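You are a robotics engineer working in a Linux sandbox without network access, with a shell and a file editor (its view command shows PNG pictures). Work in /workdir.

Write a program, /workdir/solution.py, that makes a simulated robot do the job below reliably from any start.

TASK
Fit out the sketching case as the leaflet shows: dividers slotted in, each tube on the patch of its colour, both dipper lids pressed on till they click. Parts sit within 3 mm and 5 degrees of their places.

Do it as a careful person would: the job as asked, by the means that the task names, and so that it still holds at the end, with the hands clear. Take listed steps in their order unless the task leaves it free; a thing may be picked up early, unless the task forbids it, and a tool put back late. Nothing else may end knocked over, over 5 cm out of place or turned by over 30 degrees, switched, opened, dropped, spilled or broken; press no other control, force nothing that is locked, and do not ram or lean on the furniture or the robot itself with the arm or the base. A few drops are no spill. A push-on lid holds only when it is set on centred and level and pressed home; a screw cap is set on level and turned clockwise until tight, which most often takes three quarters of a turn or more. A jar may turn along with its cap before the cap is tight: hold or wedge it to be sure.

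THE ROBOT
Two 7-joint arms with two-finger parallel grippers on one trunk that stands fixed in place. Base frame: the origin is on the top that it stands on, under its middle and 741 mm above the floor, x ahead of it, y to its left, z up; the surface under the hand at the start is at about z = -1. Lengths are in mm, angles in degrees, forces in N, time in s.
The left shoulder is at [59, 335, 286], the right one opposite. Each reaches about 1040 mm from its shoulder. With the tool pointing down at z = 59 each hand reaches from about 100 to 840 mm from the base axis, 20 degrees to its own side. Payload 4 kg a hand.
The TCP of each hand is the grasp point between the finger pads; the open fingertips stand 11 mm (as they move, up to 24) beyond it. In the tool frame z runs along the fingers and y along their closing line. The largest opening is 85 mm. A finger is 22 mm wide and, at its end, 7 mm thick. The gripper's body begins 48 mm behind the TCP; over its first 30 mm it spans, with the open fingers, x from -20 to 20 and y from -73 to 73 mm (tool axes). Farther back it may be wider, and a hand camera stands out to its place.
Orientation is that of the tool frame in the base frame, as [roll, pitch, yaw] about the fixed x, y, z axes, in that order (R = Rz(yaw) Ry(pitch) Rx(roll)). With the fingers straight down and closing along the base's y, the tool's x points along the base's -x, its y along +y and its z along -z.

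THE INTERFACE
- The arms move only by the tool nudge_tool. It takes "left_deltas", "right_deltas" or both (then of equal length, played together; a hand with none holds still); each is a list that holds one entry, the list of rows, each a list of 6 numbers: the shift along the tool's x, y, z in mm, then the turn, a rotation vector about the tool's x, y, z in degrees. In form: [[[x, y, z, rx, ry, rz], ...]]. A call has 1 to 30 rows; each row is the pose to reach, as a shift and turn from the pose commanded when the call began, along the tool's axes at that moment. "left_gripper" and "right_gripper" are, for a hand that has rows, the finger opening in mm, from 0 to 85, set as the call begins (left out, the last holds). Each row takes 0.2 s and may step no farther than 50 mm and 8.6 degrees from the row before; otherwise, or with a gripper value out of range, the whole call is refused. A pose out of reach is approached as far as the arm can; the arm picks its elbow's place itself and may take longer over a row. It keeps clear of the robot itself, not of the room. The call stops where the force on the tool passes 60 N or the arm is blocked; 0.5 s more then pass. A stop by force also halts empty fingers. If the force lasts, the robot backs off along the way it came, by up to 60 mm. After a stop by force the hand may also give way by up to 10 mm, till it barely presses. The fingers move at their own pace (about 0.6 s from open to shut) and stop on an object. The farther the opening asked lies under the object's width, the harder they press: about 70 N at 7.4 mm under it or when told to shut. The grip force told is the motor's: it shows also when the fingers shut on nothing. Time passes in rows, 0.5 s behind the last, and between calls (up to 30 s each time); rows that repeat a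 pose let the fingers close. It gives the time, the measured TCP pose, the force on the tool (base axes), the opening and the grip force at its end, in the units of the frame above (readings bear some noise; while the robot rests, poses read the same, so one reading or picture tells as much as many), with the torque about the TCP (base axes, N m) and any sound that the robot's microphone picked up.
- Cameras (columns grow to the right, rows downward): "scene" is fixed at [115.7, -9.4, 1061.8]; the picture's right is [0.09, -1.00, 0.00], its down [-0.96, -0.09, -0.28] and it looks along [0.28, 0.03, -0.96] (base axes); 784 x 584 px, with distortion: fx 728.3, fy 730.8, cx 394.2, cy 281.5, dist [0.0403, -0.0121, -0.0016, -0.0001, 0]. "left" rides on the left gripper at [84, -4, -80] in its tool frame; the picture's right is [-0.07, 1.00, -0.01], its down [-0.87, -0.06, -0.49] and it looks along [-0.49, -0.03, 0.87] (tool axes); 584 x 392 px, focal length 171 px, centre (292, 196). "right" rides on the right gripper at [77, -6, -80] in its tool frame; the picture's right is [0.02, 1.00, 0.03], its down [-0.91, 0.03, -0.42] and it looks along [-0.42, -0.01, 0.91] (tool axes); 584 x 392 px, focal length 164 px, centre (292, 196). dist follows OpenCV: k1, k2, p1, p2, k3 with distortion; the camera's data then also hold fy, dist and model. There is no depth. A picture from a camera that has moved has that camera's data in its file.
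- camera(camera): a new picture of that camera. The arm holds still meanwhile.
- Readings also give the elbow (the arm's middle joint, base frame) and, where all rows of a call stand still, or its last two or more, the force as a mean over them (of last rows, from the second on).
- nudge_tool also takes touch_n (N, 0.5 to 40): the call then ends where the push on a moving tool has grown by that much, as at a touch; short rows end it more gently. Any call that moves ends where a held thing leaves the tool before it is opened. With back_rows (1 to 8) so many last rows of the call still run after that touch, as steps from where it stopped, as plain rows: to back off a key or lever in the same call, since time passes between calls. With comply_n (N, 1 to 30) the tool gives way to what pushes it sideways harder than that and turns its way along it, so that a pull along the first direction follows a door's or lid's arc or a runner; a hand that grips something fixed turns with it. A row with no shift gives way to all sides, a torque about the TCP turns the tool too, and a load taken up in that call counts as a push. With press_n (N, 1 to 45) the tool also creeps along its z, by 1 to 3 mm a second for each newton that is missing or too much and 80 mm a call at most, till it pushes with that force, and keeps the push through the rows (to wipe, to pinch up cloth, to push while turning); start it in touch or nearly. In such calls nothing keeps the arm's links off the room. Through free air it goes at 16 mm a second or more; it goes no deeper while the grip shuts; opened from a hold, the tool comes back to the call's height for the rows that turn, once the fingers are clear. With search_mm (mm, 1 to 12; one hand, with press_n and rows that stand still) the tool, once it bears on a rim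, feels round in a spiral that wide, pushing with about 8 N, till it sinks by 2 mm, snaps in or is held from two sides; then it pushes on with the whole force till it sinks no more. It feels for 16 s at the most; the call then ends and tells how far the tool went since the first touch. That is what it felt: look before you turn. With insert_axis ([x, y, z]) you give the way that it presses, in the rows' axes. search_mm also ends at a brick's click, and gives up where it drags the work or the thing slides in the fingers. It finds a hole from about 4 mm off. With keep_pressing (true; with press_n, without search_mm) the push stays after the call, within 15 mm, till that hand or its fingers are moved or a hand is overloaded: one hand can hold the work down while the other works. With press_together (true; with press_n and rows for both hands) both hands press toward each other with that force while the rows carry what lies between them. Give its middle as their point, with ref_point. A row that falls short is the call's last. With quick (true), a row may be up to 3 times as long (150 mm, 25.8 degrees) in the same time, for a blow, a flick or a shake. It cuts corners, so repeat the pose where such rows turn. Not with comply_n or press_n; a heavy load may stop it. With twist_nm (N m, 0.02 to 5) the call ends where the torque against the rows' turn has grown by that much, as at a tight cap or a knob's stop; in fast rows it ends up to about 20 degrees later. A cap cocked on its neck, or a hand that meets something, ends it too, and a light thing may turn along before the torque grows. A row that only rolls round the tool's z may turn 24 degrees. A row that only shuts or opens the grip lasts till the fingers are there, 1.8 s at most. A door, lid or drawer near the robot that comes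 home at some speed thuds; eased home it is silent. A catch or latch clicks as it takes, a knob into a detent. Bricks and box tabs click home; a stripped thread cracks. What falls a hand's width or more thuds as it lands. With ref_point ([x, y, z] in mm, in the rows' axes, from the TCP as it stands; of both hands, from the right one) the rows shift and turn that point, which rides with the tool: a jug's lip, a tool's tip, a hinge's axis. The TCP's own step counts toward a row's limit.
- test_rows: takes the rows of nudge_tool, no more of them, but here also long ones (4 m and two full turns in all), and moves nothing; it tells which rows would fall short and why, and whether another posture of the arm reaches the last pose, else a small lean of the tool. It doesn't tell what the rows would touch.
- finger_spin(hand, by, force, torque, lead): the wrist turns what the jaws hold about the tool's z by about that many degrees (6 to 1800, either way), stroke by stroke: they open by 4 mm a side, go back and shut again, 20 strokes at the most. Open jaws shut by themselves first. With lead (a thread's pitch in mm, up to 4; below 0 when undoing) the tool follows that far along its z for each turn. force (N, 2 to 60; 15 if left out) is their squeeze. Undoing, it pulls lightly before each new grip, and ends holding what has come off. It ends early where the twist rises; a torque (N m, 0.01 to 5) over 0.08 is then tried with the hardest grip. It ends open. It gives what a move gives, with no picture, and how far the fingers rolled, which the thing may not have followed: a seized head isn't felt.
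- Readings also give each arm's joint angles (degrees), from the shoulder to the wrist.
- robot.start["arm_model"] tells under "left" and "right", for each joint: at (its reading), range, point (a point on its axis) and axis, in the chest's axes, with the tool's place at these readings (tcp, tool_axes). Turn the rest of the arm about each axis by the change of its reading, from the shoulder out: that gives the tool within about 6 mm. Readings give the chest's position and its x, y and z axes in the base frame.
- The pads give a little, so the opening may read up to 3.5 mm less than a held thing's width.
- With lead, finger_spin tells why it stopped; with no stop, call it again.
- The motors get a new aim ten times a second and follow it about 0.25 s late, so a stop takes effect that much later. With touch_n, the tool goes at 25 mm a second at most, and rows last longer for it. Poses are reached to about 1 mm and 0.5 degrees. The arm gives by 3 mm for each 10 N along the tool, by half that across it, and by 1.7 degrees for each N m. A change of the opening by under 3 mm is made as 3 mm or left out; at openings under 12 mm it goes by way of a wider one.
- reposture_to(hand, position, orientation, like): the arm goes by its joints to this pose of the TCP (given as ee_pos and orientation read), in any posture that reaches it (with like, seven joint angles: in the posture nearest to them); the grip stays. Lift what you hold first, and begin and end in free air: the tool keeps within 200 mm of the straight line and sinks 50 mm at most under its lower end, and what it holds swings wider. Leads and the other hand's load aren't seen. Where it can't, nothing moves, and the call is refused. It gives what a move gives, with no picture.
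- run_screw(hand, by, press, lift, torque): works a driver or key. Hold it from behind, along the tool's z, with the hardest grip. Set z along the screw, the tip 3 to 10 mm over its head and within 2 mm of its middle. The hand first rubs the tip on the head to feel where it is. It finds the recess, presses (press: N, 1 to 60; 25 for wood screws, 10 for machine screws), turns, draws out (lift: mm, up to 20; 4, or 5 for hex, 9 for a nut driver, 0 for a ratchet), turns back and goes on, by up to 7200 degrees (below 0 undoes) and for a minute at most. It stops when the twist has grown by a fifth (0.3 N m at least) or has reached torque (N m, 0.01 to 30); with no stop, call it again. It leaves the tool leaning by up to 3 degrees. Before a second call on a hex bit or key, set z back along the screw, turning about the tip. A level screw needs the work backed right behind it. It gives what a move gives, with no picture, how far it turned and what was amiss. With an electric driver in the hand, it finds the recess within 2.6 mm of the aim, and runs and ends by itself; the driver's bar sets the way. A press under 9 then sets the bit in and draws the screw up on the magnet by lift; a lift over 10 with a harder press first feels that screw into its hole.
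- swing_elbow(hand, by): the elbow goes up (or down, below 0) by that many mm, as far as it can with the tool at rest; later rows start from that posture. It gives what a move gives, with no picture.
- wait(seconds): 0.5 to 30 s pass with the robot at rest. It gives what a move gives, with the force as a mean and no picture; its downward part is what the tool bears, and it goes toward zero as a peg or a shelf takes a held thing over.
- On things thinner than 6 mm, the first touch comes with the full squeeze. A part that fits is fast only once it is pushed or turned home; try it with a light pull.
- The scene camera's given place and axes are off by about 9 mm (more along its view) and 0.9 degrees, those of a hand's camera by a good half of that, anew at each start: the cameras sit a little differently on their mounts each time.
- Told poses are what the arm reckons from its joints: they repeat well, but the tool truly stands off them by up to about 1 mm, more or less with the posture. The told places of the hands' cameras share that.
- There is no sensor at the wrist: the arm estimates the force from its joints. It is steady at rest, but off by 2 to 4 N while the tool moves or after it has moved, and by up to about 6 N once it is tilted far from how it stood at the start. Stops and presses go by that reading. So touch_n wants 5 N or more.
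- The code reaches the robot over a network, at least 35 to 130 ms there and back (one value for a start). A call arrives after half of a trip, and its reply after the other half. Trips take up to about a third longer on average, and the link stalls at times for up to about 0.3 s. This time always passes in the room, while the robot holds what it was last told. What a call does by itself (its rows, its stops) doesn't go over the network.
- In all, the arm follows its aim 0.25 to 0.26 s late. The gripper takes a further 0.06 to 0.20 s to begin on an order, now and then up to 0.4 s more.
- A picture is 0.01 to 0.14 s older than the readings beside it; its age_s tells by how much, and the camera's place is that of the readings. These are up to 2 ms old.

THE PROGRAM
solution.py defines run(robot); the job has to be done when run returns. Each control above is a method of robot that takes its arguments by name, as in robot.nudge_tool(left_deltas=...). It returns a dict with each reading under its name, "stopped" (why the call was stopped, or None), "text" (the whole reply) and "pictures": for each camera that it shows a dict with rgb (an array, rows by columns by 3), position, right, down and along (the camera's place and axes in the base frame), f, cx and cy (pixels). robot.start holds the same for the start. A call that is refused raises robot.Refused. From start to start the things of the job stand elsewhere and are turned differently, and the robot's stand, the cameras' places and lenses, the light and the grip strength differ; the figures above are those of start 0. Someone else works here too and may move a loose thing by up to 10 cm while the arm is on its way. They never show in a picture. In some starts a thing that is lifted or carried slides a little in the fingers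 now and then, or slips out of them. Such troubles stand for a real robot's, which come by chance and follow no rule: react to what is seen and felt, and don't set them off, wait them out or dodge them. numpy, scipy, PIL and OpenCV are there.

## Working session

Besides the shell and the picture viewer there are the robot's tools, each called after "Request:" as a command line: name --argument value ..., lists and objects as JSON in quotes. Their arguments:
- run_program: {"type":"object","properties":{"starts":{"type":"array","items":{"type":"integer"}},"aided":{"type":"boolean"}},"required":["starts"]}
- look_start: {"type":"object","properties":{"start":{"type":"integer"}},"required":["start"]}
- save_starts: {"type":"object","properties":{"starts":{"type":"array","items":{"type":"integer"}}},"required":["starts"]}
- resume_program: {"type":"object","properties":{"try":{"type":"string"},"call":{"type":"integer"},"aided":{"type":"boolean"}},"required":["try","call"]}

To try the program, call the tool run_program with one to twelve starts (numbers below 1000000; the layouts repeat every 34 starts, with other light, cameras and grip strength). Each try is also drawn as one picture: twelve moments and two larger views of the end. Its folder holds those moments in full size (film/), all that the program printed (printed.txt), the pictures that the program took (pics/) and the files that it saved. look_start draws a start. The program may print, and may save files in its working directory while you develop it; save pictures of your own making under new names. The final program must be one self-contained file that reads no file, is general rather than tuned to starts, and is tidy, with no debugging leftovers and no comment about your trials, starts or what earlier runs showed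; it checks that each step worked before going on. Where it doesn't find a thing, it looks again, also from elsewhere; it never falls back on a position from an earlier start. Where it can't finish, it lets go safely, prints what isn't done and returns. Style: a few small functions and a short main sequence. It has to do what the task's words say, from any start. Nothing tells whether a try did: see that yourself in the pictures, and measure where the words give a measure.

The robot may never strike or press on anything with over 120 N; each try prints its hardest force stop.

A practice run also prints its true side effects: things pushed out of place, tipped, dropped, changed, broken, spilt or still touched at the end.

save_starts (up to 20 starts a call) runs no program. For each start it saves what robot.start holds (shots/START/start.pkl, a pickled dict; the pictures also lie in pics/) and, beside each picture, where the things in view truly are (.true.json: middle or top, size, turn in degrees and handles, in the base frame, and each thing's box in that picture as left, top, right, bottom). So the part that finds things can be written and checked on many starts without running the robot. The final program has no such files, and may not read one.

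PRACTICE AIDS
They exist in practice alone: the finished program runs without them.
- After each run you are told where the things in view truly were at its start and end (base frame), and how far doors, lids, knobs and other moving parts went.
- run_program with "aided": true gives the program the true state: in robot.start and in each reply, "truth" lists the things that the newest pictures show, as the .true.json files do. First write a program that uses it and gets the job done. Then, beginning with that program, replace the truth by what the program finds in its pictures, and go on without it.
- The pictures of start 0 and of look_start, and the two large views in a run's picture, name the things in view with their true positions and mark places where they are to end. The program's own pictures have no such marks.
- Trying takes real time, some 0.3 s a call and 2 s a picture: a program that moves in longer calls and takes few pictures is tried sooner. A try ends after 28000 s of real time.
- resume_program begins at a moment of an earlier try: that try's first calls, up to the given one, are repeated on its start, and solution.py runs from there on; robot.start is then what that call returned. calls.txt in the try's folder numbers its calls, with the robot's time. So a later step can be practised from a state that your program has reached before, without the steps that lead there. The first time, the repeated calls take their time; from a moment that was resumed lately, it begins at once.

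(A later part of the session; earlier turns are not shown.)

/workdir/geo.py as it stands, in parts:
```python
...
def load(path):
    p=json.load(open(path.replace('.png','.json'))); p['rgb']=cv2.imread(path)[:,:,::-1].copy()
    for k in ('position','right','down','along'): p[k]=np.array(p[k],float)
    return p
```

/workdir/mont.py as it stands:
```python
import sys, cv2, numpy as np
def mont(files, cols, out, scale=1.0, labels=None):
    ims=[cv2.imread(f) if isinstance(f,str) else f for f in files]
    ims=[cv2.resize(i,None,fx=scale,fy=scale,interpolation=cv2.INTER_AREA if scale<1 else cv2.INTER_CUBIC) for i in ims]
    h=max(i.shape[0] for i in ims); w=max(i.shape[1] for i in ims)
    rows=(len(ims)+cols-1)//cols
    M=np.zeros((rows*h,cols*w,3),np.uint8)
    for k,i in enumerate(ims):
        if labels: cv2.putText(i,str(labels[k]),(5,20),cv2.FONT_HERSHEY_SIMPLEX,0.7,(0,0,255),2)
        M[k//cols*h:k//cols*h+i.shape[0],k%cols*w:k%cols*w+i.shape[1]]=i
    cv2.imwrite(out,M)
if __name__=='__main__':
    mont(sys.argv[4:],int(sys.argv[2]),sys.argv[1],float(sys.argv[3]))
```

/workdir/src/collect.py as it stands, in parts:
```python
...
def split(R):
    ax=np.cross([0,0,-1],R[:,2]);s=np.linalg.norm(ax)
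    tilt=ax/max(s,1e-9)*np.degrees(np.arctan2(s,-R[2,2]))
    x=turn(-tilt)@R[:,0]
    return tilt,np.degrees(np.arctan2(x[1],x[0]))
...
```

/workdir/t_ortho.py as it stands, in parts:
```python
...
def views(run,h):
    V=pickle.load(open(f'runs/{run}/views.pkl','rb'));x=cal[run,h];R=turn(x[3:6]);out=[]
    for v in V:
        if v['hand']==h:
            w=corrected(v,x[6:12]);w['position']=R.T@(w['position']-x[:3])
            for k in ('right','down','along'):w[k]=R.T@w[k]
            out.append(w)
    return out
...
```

```bash
cd /workdir && cat t_cal.py t_ortho.py; ls runs; ls runs/010_start1; ls runs/010_start1/pics | head -80
```

```text
from geo import *
from scipy.optimize import least_squares
from scipy.spatial.transform import Rotation as Rot
import sys
def turn(v): return Rot.from_rotvec(np.asarray(v,float),degrees=True).as_matrix()
def corrected(v,h,intr=(1,-.5,-.5)):
    C=camR(v); C2=turn(h[3:]).T@C
    w=dict(v); w['position']=v['position']+C.T@h[:3]; w['right'],w['down'],w['along']=C2
    w['f']=v['f']*intr[0];w['cx']=v['cx']+intr[1];w['cy']=v['cy']+intr[2]
    return w
def patches(g):
    pitch,w,l=g;E=[]
    for k in range(4):
        y=pitch*(2-k);c=np.array([[-l/2,y-w/2,0],[l/2,y-w/2,0],[l/2,y+w/2,0],[-l/2,y+w/2,0]])
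        for i in range(4):
            for f in np.linspace(.1,.9,16 if i%2==0 else 8): E.append((c[i]+(c[(i+1)%4]-c[i])*f,c[(i+1)%4]-c[i]))
    P,D=map(np.array,zip(*E));return P,D/np.linalg.norm(D,axis=1,keepdims=True)
def search(img,uv,n,R):
    s=np.arange(-R-1,R+1.01,.25);t=n[:,::-1]*[1,-1]
    pr=0
    for o in (-1,0,1):
        m=(uv[:,None]+s[None,:,None]*n[:,None]+o*t[:,None]).astype(np.float32)
        pr=pr+cv2.remap(img,m[...,0],m[...,1],cv2.INTER_CUBIC,borderMode=cv2.BORDER_REPLICATE)/3
    g=np.linalg.norm(pr[:,4:]-pr[:,:-4],axis=2);s=s[2:-2]
    i=g[:,1:-1].argmax(1)+1;r=np.arange(len(g));a,b,c=g[r,i-1],g[r,i],g[r,i+1]
    ok=(b>=a)&(b>=c)
    return s[i]+.25*.5*(a-c)/np.minimum(a-2*b+c,-1e-6),b*ok
def chroma(rgb):
    f=cv2.GaussianBlur(rgb.astype(np.float32),(0,0),1.)+8;return f/f.sum(2,keepdims=True)*400
def calib(vs,x,free_intr=False,verbose=True):
    def model(x):
        P,D=patches(x[12:15]);R=turn(x[3:6]);return P@R.T+x[:3],D@R.T
    for R in (14,10,6,4,2,1.5,1.5):
        P,D=model(x);obs=[]
        for v in vs:
            w=corrected(v,x[6:12],x[15:18]);uv=proj(w,P);d=proj(w,P+D*.1)-uv;d/=np.linalg.norm(d,axis=1,keepdims=True);n=d[:,::-1]*[1,-1]
            img=chroma(v['rgb']) if R>2 else cv2.GaussianBlur(v['rgb'].astype(np.float32),(0,0),.7)
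            s,b=search(img,uv,n,R)
            ok=(b>5)&(uv[:,0]>4)&(uv[:,0]<580)&(uv[:,1]>4)&(uv[:,1]<225)&((P-w['position'])@w['along']>10)
            obs.append((ok,(uv+s[:,None]*n)[ok],n[ok]))
        def res(x):
            P,_=model(x)
            r=[((proj(corrected(v,x[6:12],x[15:18]),P[ok])-q)*n).sum(1) for v,(ok,q,n) in zip(vs,obs)]
            res.r=r
            return np.concatenate(r+[x[6:9]/5,(x[12:15]-[52.6,37.8,92.5])*(100 if R>2 else 0),x[9:12]/.5,x[3:5]/(.5 if R<2 else .01),(x[15:18]-[1,-.5,-.5])*(.01 if free_intr and R<2 else 1e4)])
        x=least_squares(res,x,loss='cauchy',f_scale=max(R/5,.3),x_scale='jac').x
    res(x)
    if verbose: print('pose',x[:6],'eye',x[6:12],'geo',x[12:15],'intr %.4f'%x[15],x[16:],'mad',np.array([np.median(abs(r)) for r in res.r]))
    return x
if __name__=='__main__':
    out={}
    for run in ('006_start0','006_start34'):
        V=pickle.load(open(f'runs/{run}/views.pkl','rb'))
        for h in ('left','right'):
            vs=[v for v in V if v['hand']==h and v['tag']=='cal']
            x=np.r_[457,0,16,0,0,-5.6,np.zeros(6),52.6,37.8,92.5,1,-.5,-.5]
            x=calib(vs,x);out[run,h]=x
    pickle.dump(out,open('cal0.pkl','wb'))
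from t_cal import *
from mont import mont
cal=pickle.load(open('cal0.pkl','rb'))
def views(run,h):
    V=pickle.load(open(f'runs/{run}/views.pkl','rb'));x=cal[run,h];R=turn(x[3:6]);out=[]
    for v in V:
        if v['hand']==h:
            w=corrected(v,x[6:12]);w['position']=R.T@(w['position']-x[:3])
            for k in ('right','down','along'):w[k]=R.T@w[k]
            out.append(w)
    return out
def plane(v,o,a,b,ra,rb,res,tick=10,gain=1.):
    A=np.arange(*ra,res);B=np.arange(*rb,res);AA,BB=np.meshgrid(A,B)
    P=np.array(o)+AA[...,None]*np.array(a)+BB[...,None]*np.array(b)
    uv=proj(v,P.reshape(-1,3)).reshape(AA.shape+(2,)).astype(np.float32)
    im=cv2.remap(v['rgb'],uv[...,0],uv[...,1],cv2.INTER_CUBIC)[:,:,::-1].copy()
    im=cv2.convertScaleAbs(im,alpha=gain)
    for t in range(int(np.ceil(ra[0]/tick))*tick,int(ra[1]),tick):
        u=int(round((t-ra[0])/res));cv2.line(im,(u,0),(u,6),(0,255,255));cv2.putText(im,str(t),(u-10,18),0,.35,(0,255,255))
        for t2 in range(int(np.ceil(rb[0]/tick))*tick,int(rb[1]),tick): cv2.circle(im,(u,int(round((t2-rb[0])/res))),1,(255,255,0),-1)
    for t in range(int(np.ceil(rb[0]/tick))*tick,int(rb[1]),tick):
        u=int(round((t-rb[0])/res));cv2.line(im,(0,u),(6,u),(0,255,255));cv2.putText(im,str(t),(8,u+4),0,.35,(0,255,255))
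    return im
if __name__=='__main__':
    V=views('006_start0','left')
    s=1.1
    print('outer far right top',tri([V[8],V[4]],[np.array([565,433-431])/s,np.array([428,748-431])/s]))
    print('outer far left top',tri([V[9],V[4]],[np.array([70,480-431])/s,np.array([403,466-431])/s]))
    print('outer near left top',tri([V[9],V[4]],[np.array([217,742-431])/s,np.array([147,510-431])/s]))
    mont([plane(V[i],[0,0,27],[1,0,0],[0,1,0],(-190,75),(-150,150),.33,20,1.3) for i in (4,9)],2,'v/a.jpg')
003_start1
004_start0
006_start0
006_start34
007_start0
008_start0
008_start24
008_start8
009_start0
009_start6
010_start1
010_start10
010_start11
010_start12
010_start13
010_start19
010_start2
010_start3
010_start4
010_start5
010_start7
010_start9
calls.txt
film
film.png
log.txt
pics
printed.txt
solution.py
views.pkl
000_left.json
000_left.png
000_right.json
000_right.png
000_scene.json
000_scene.png
007_left.json
007_left.png
010_left.json
010_left.png
015_left.json
015_left.png
020_left.json
020_left.png
022_left.json
022_left.png
027_left.json
027_left.png
032_left.json
032_left.png
034_left.json
034_left.png
036_left.json
036_left.png
042_left.json
042_left.png
044_left.json
044_left.png
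046_left.json
046_left.png
054_right.json
054_right.png
056_right.json
056_right.png
061_right.json
061_right.png
066_right.json
066_right.png
068_right.json
068_right.png
073_right.json
073_right.png
078_right.json
078_right.png
080_right.json
080_right.png
082_right.json
082_right.png
085_right.json
085_right.png
087_right.json
087_right.png
089_right.json
089_right.png
091_right.json
091_right.png
094_right.json
094_right.png
096_right.json
096_right.png
098_right.json
098_right.png
100_right.json
100_right.png
102_right.json
102_right.png
105_right.json
105_right.png
107_right.json
107_right.png
113_scene.json
113_scene.png
```

View /workdir/start0/pics/000_scene.png

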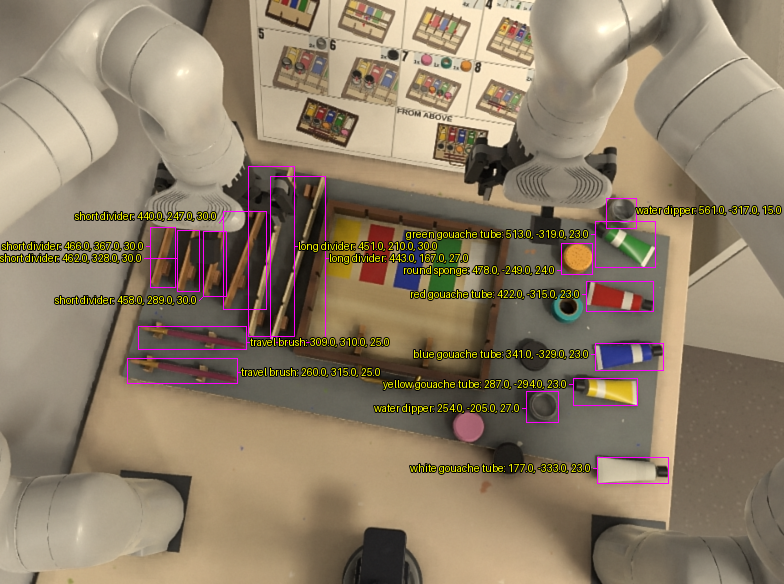

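```bash
cd /workdir && cat > t_show.py <<'E'
import sys,pickle
from geo import *
from mont import mont
import glob
def data(s):
    f=sorted(glob.glob(f'/workdir/runs/*_start{s}/views.pkl'))[-1]
    return pickle.load(open(f,'rb'))
if __name__=='__main__':
    D=data(int(sys.argv[1]));tags=sys.argv[2].split(',')
    I=[i for i,v in enumerate(D['views']) if v['tag'] in tags]
    mont([D['views'][i]['rgb'][:,:,::-1].copy() for i in I],3,'v/a.jpg',float(sys.argv[3]) if len(sys.argv)>3 else 1,labels=I)
E
python3 t_show.py 0 rack 1.1; cp v/a.jpg v/b.jpg; python3 t_show.py 0 survey,low 0.9; python3 -c "
from t_show import *
D=data(0)
for t in D['start']['truth']: print(t)
"
```

```text
{'name': 'long divider', 'centre': [443.0, 167.0, 27.0], 'size': [266.0, 4.0, 23.0], 'yaw': 171.0, 'tilt': 2, 'foot_top_z': [11.0, 43.0]}
{'name': 'long divider', 'centre': [451.0, 210.0, 30.0], 'size': [266.0, 4.0, 23.0], 'yaw': 174.0, 'tilt': 0, 'foot_top_z': [19.0, 42.0]}
{'name': 'short divider', 'centre': [440.0, 247.0, 30.0], 'size': [173.0, 4.0, 23.0], 'yaw': 168.0, 'tilt': 1, 'foot_top_z': [19.0, 42.0]}
{'name': 'short divider', 'centre': [458.0, 289.0, 30.0], 'size': [173.0, 4.0, 23.0], 'yaw': -6.0, 'tilt': 0, 'foot_top_z': [19.0, 42.0]}
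{'name': 'short divider', 'centre': [462.0, 328.0, 30.0], 'size': [173.0, 4.0, 23.0], 'yaw': 174.0, 'tilt': 0, 'foot_top_z': [19.0, 42.0]}
{'name': 'short divider', 'centre': [466.0, 367.0, 30.0], 'size': [173.0, 4.0, 23.0], 'yaw': 174.0, 'tilt': 0, 'foot_top_z': [19.0, 42.0]}
{'name': 'yellow gouache tube', 'centre': [287.0, -294.0, 23.0], 'size': [35.0, 92.0, 25.0], 'yaw': 1.0, 'tilt': 7, 'foot_top_z': [8.0, 39.0]}
{'name': 'red gouache tube', 'centre': [422.0, -315.0, 23.0], 'size': [35.0, 92.0, 25.0], 'yaw': 171.0, 'tilt': 7, 'foot_top_z': [8.0, 39.0]}
{'name': 'blue gouache tube', 'centre': [341.0, -329.0, 23.0], 'size': [35.0, 92.0, 25.0], 'yaw': -169.0, 'tilt': 7, 'foot_top_z': [8.0, 39.0]}
{'name': 'green gouache tube', 'centre': [513.0, -319.0, 23.0], 'size': [35.0, 92.0, 25.0], 'yaw': -27.0, 'tilt': 7, 'foot_top_z': [8.0, 39.0]}
{'name': 'white gouache tube', 'centre': [177.0, -333.0, 23.0], 'size': [35.0, 92.0, 25.0], 'yaw': -176.0, 'tilt': 7, 'foot_top_z': [8.0, 39.0]}
{'name': 'water dipper', 'centre': [254.0, -205.0, 27.0], 'size': [40.0, 40.0, 32.0], 'yaw': -156.0, 'tilt': 0, 'foot_top_z': [11.0, 43.0]}
{'name': 'travel brush', 'centre': [309.0, 310.0, 25.0], 'size': [163.0, 10.0, 10.0], 'yaw': 84.0, 'tilt': 1, 'foot_top_z': [18.0, 31.0]}
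{'name': 'water dipper', 'centre': [561.0, -317.0, 15.0], 'size': [40.0, 40.0, 32.0], 'yaw': -170.0, 'tilt': 0, 'foot_top_z': [-1.0, 31.0]}
{'name': 'travel brush', 'centre': [260.0, 315.0, 25.0], 'size': [163.0, 10.0, 10.0], 'yaw': 84.0, 'tilt': 1, 'foot_top_z': [18.0, 31.0]}
{'name': 'round sponge', 'centre': [478.0, -249.0, 24.0], 'corners': [[494.0, -232.0, 35.0], [456.0, -247.0, 35.0], [462.0, -265.0, 35.0], [501.0, -250.0, 35.0]], 'top_z': 37.0}
```

View /workdir/v/b.jpg

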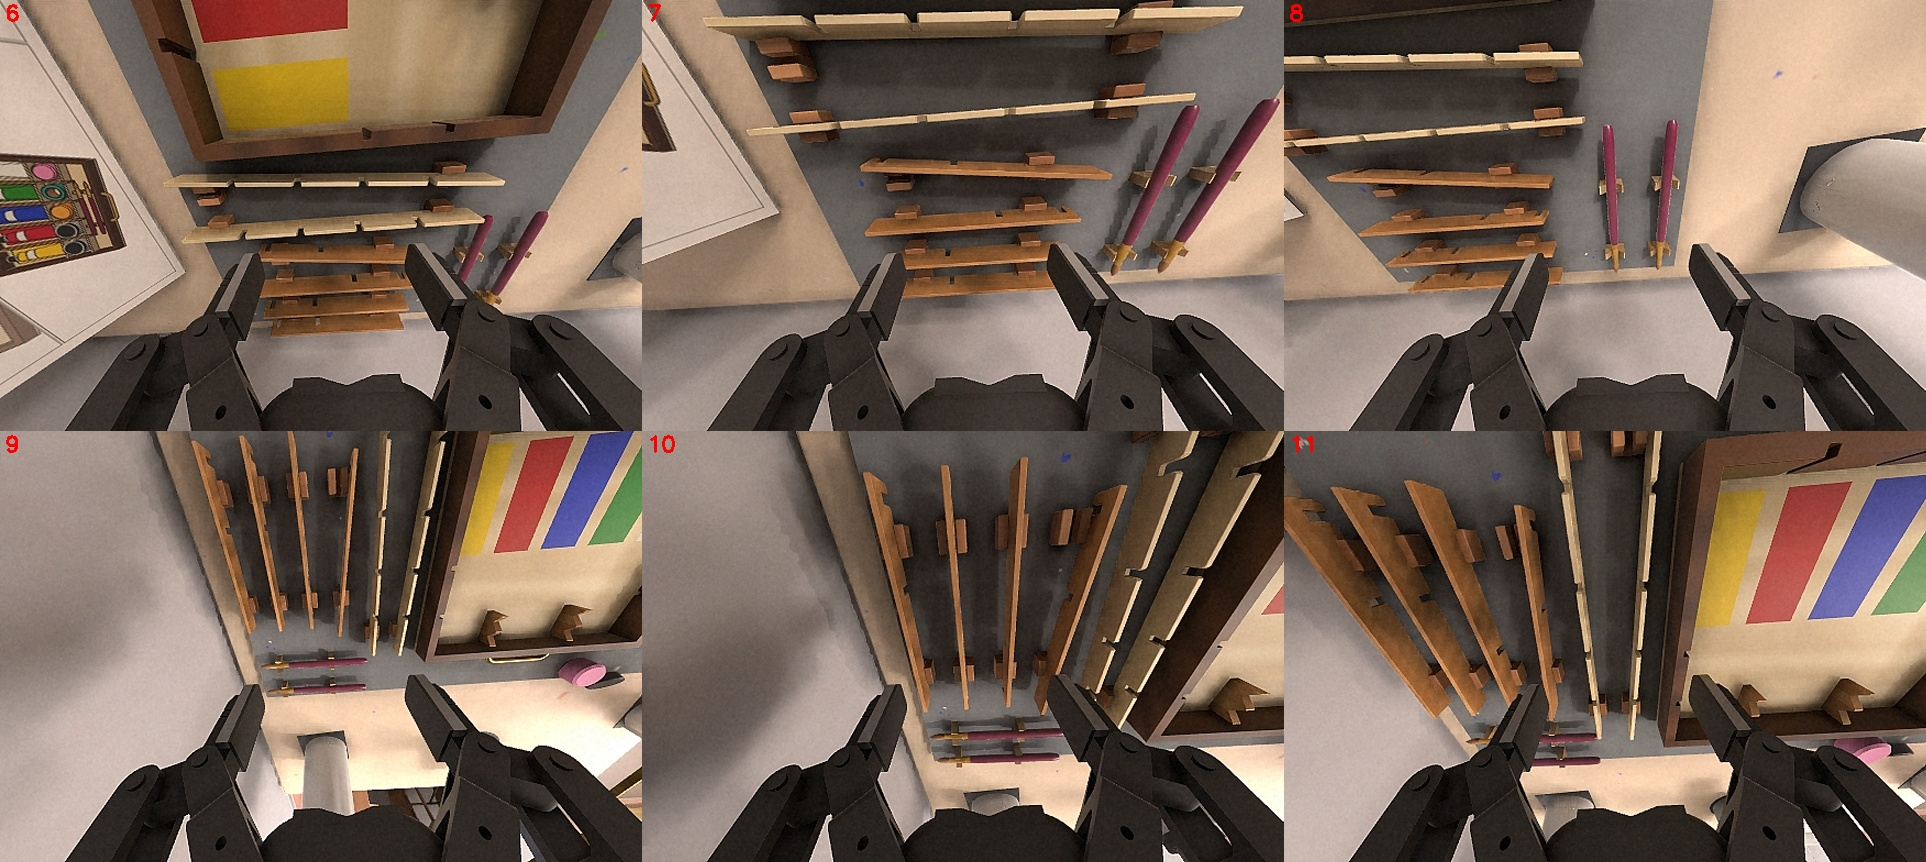

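View /workdir/v/a.jpg

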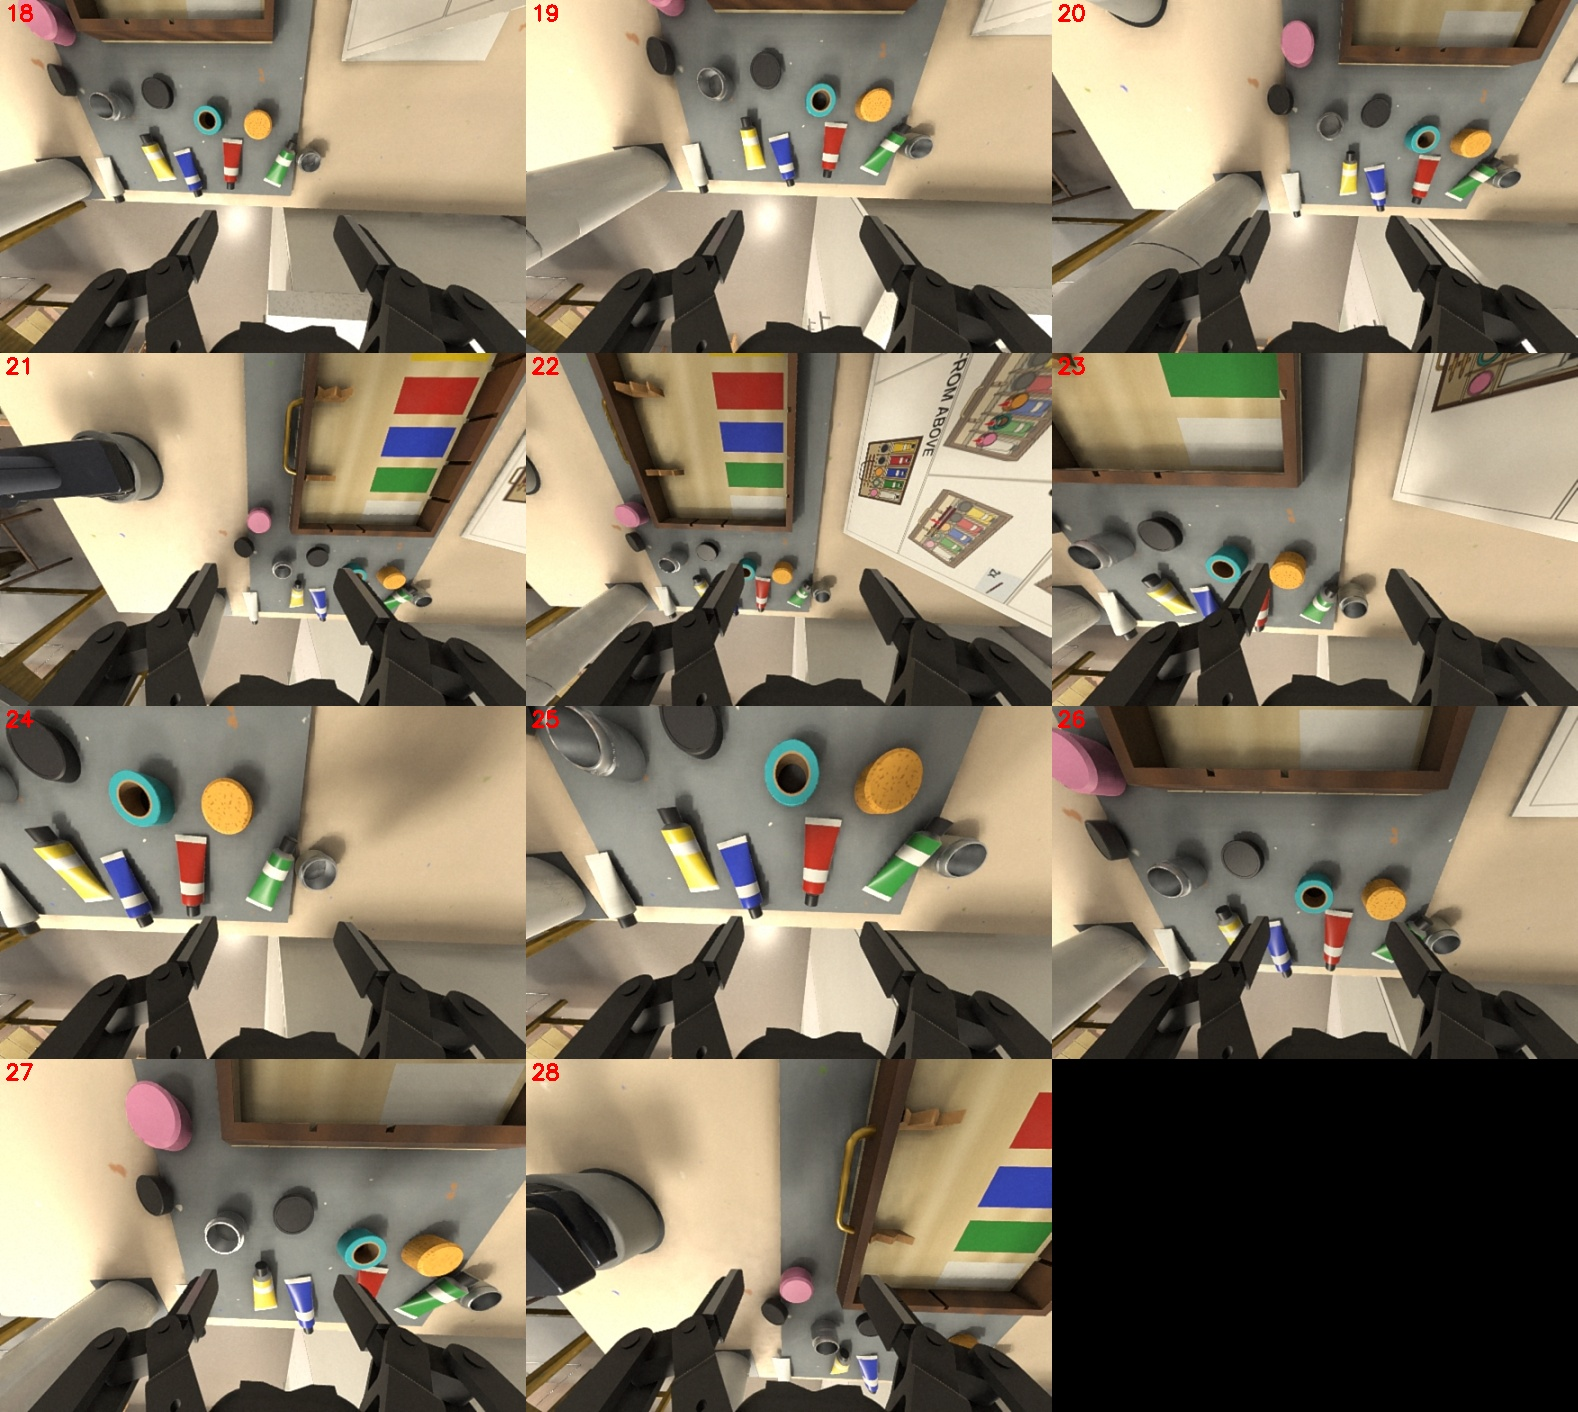

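```bash
cd /workdir && python3 - <<'E'
import json,glob,collections
for s in range(34):
    T={}
    for f in glob.glob(f'shots/{s}/pics/*.true.json')+glob.glob(f'shots/{s}/*.true.json'):
        d=json.load(open(f)); d=d if isinstance(d,list) else d.get('things',d)
        for t in d:
            if 'size' in t: T[t['name'].split()[-1] if 'divider' not in t['name'] else t['name'][:5]]=[int(x) for x in t['size']]
    print(s,' '.join(f"{k}{v}".replace(' ','') for k,v in sorted(T.items())))
E
python3 - <<'E'
from t_show import *
D=data(0);V=D['views']
c=lambda i,x0,y0,x1,y1,s: cv2.resize(V[i]['rgb'][y0:y1,x0:x1,::-1],None,fx=s,fy=s,interpolation=cv2.INTER_CUBIC)
mont([c(10,380,0,584,200,4),c(11,0,20,204,220,4),c(6,130,0,334,200,4),c(8,260,90,464,290,4)],2,'v/a.jpg')
E
```

```text
0 brush[163,10,10] dipper[40,40,32] long[266,4,23] short[173,4,23] tube[35,92,25]
1 brush[159,9,9] dipper[39,39,31] long[259,4,22] short[169,4,22] tube[35,90,25]
2 brush[168,10,10] dipper[41,41,33] long[275,4,24] short[179,4,24] tube[37,95,26]
3 brush[166,10,10] dipper[41,41,32] long[271,4,23] short[177,4,23] tube[36,94,26]
4 brush[160,9,9] dipper[40,40,31] long[262,4,23] short[171,4,23] tube[35,91,25]
5 brush[168,10,10] dipper[42,42,33] long[275,4,24] short[179,4,24] tube[37,95,26]
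6 brush[168,10,10] dipper[42,42,33] long[276,4,24] short[179,4,24] tube[37,95,26]
7 brush[162,10,10] dipper[40,40,31] long[264,4,23] short[172,4,23] tube[35,91,25]
8 brush[160,9,9] dipper[40,40,31] long[262,4,23] short[171,4,23] tube[35,91,25]
9 brush[161,9,9] dipper[40,40,31] long[263,4,23] short[171,4,23] tube[35,91,25]
10 brush[160,9,9] dipper[39,39,31] long[261,4,23] short[170,4,23] tube[35,90,25]
11 brush[163,10,10] dipper[40,40,32] long[267,4,23] short[174,4,23] tube[36,92,25]
12 brush[159,9,9] dipper[39,39,31] long[259,4,22] short[169,4,22] tube[35,90,25]
13 brush[165,10,10] dipper[41,41,32] long[270,4,23] short[175,4,23] tube[36,93,26]
14 brush[158,9,9] dipper[39,39,31] long[258,4,22] short[168,4,22] tube[34,89,24]
15 brush[169,10,10] dipper[42,42,33] long[277,4,24] roll[44,42,24] short[180,4,24] tube[37,96,26]
16 brush[163,10,10] dipper[40,40,32] long[267,4,23] short[174,4,23] tube[35,92,25]
17 brush[158,9,9] dipper[39,39,31] long[258,4,22] short[168,4,22] tube[34,89,24]
18 brush[165,10,10] dipper[41,41,32] long[270,4,23] short[176,4,23] tube[36,93,26]
19 brush[168,10,10] dipper[41,41,33] long[274,4,24] short[179,4,24] tube[37,95,26]
20 brush[169,10,10] dipper[42,42,33] long[276,4,24] short[179,4,24] tube[37,95,26]
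21 brush[157,9,9] dipper[39,39,31] long[257,4,22] short[168,4,22] tube[34,89,24]
22 brush[157,9,9] dipper[39,39,31] long[257,4,22] short[167,4,22] tube[34,89,24]
23 brush[160,9,9] dipper[40,40,31] long[262,4,23] short[171,4,23] tube[35,91,25]
24 brush[170,10,10] dipper[42,42,33] long[277,4,24] short[181,4,24] tube[37,96,26]
25 brush[163,10,10] dipper[40,40,32] long[267,4,23] short[174,4,23] tube[36,92,25]
26 brush[164,10,10] dipper[41,41,32] long[268,4,23] short[175,4,23] tube[36,93,25]
27 brush[157,9,9] dipper[39,39,31] long[257,4,22] short[168,4,22] tube[34,89,24]
28 brush[160,9,9] dipper[39,39,31] long[261,4,23] short[170,4,23] tube[35,90,25]
29 brush[167,10,10] dipper[41,41,32] long[273,4,24] short[178,4,24] tube[36,94,26]
30 brush[161,9,9] dipper[40,40,31] long[263,4,23] short[171,4,23] tube[35,91,25]
31 brush[161,9,9] dipper[40,40,31] long[263,4,23] short[171,4,23] tube[35,91,25]
32 brush[167,10,10] dipper[41,41,32] long[273,4,24] short[178,4,24] tube[36,94,26]
33 brush[167,10,10] dipper[41,41,32] long[272,4,24] short[177,4,24] tube[36,94,26]
```

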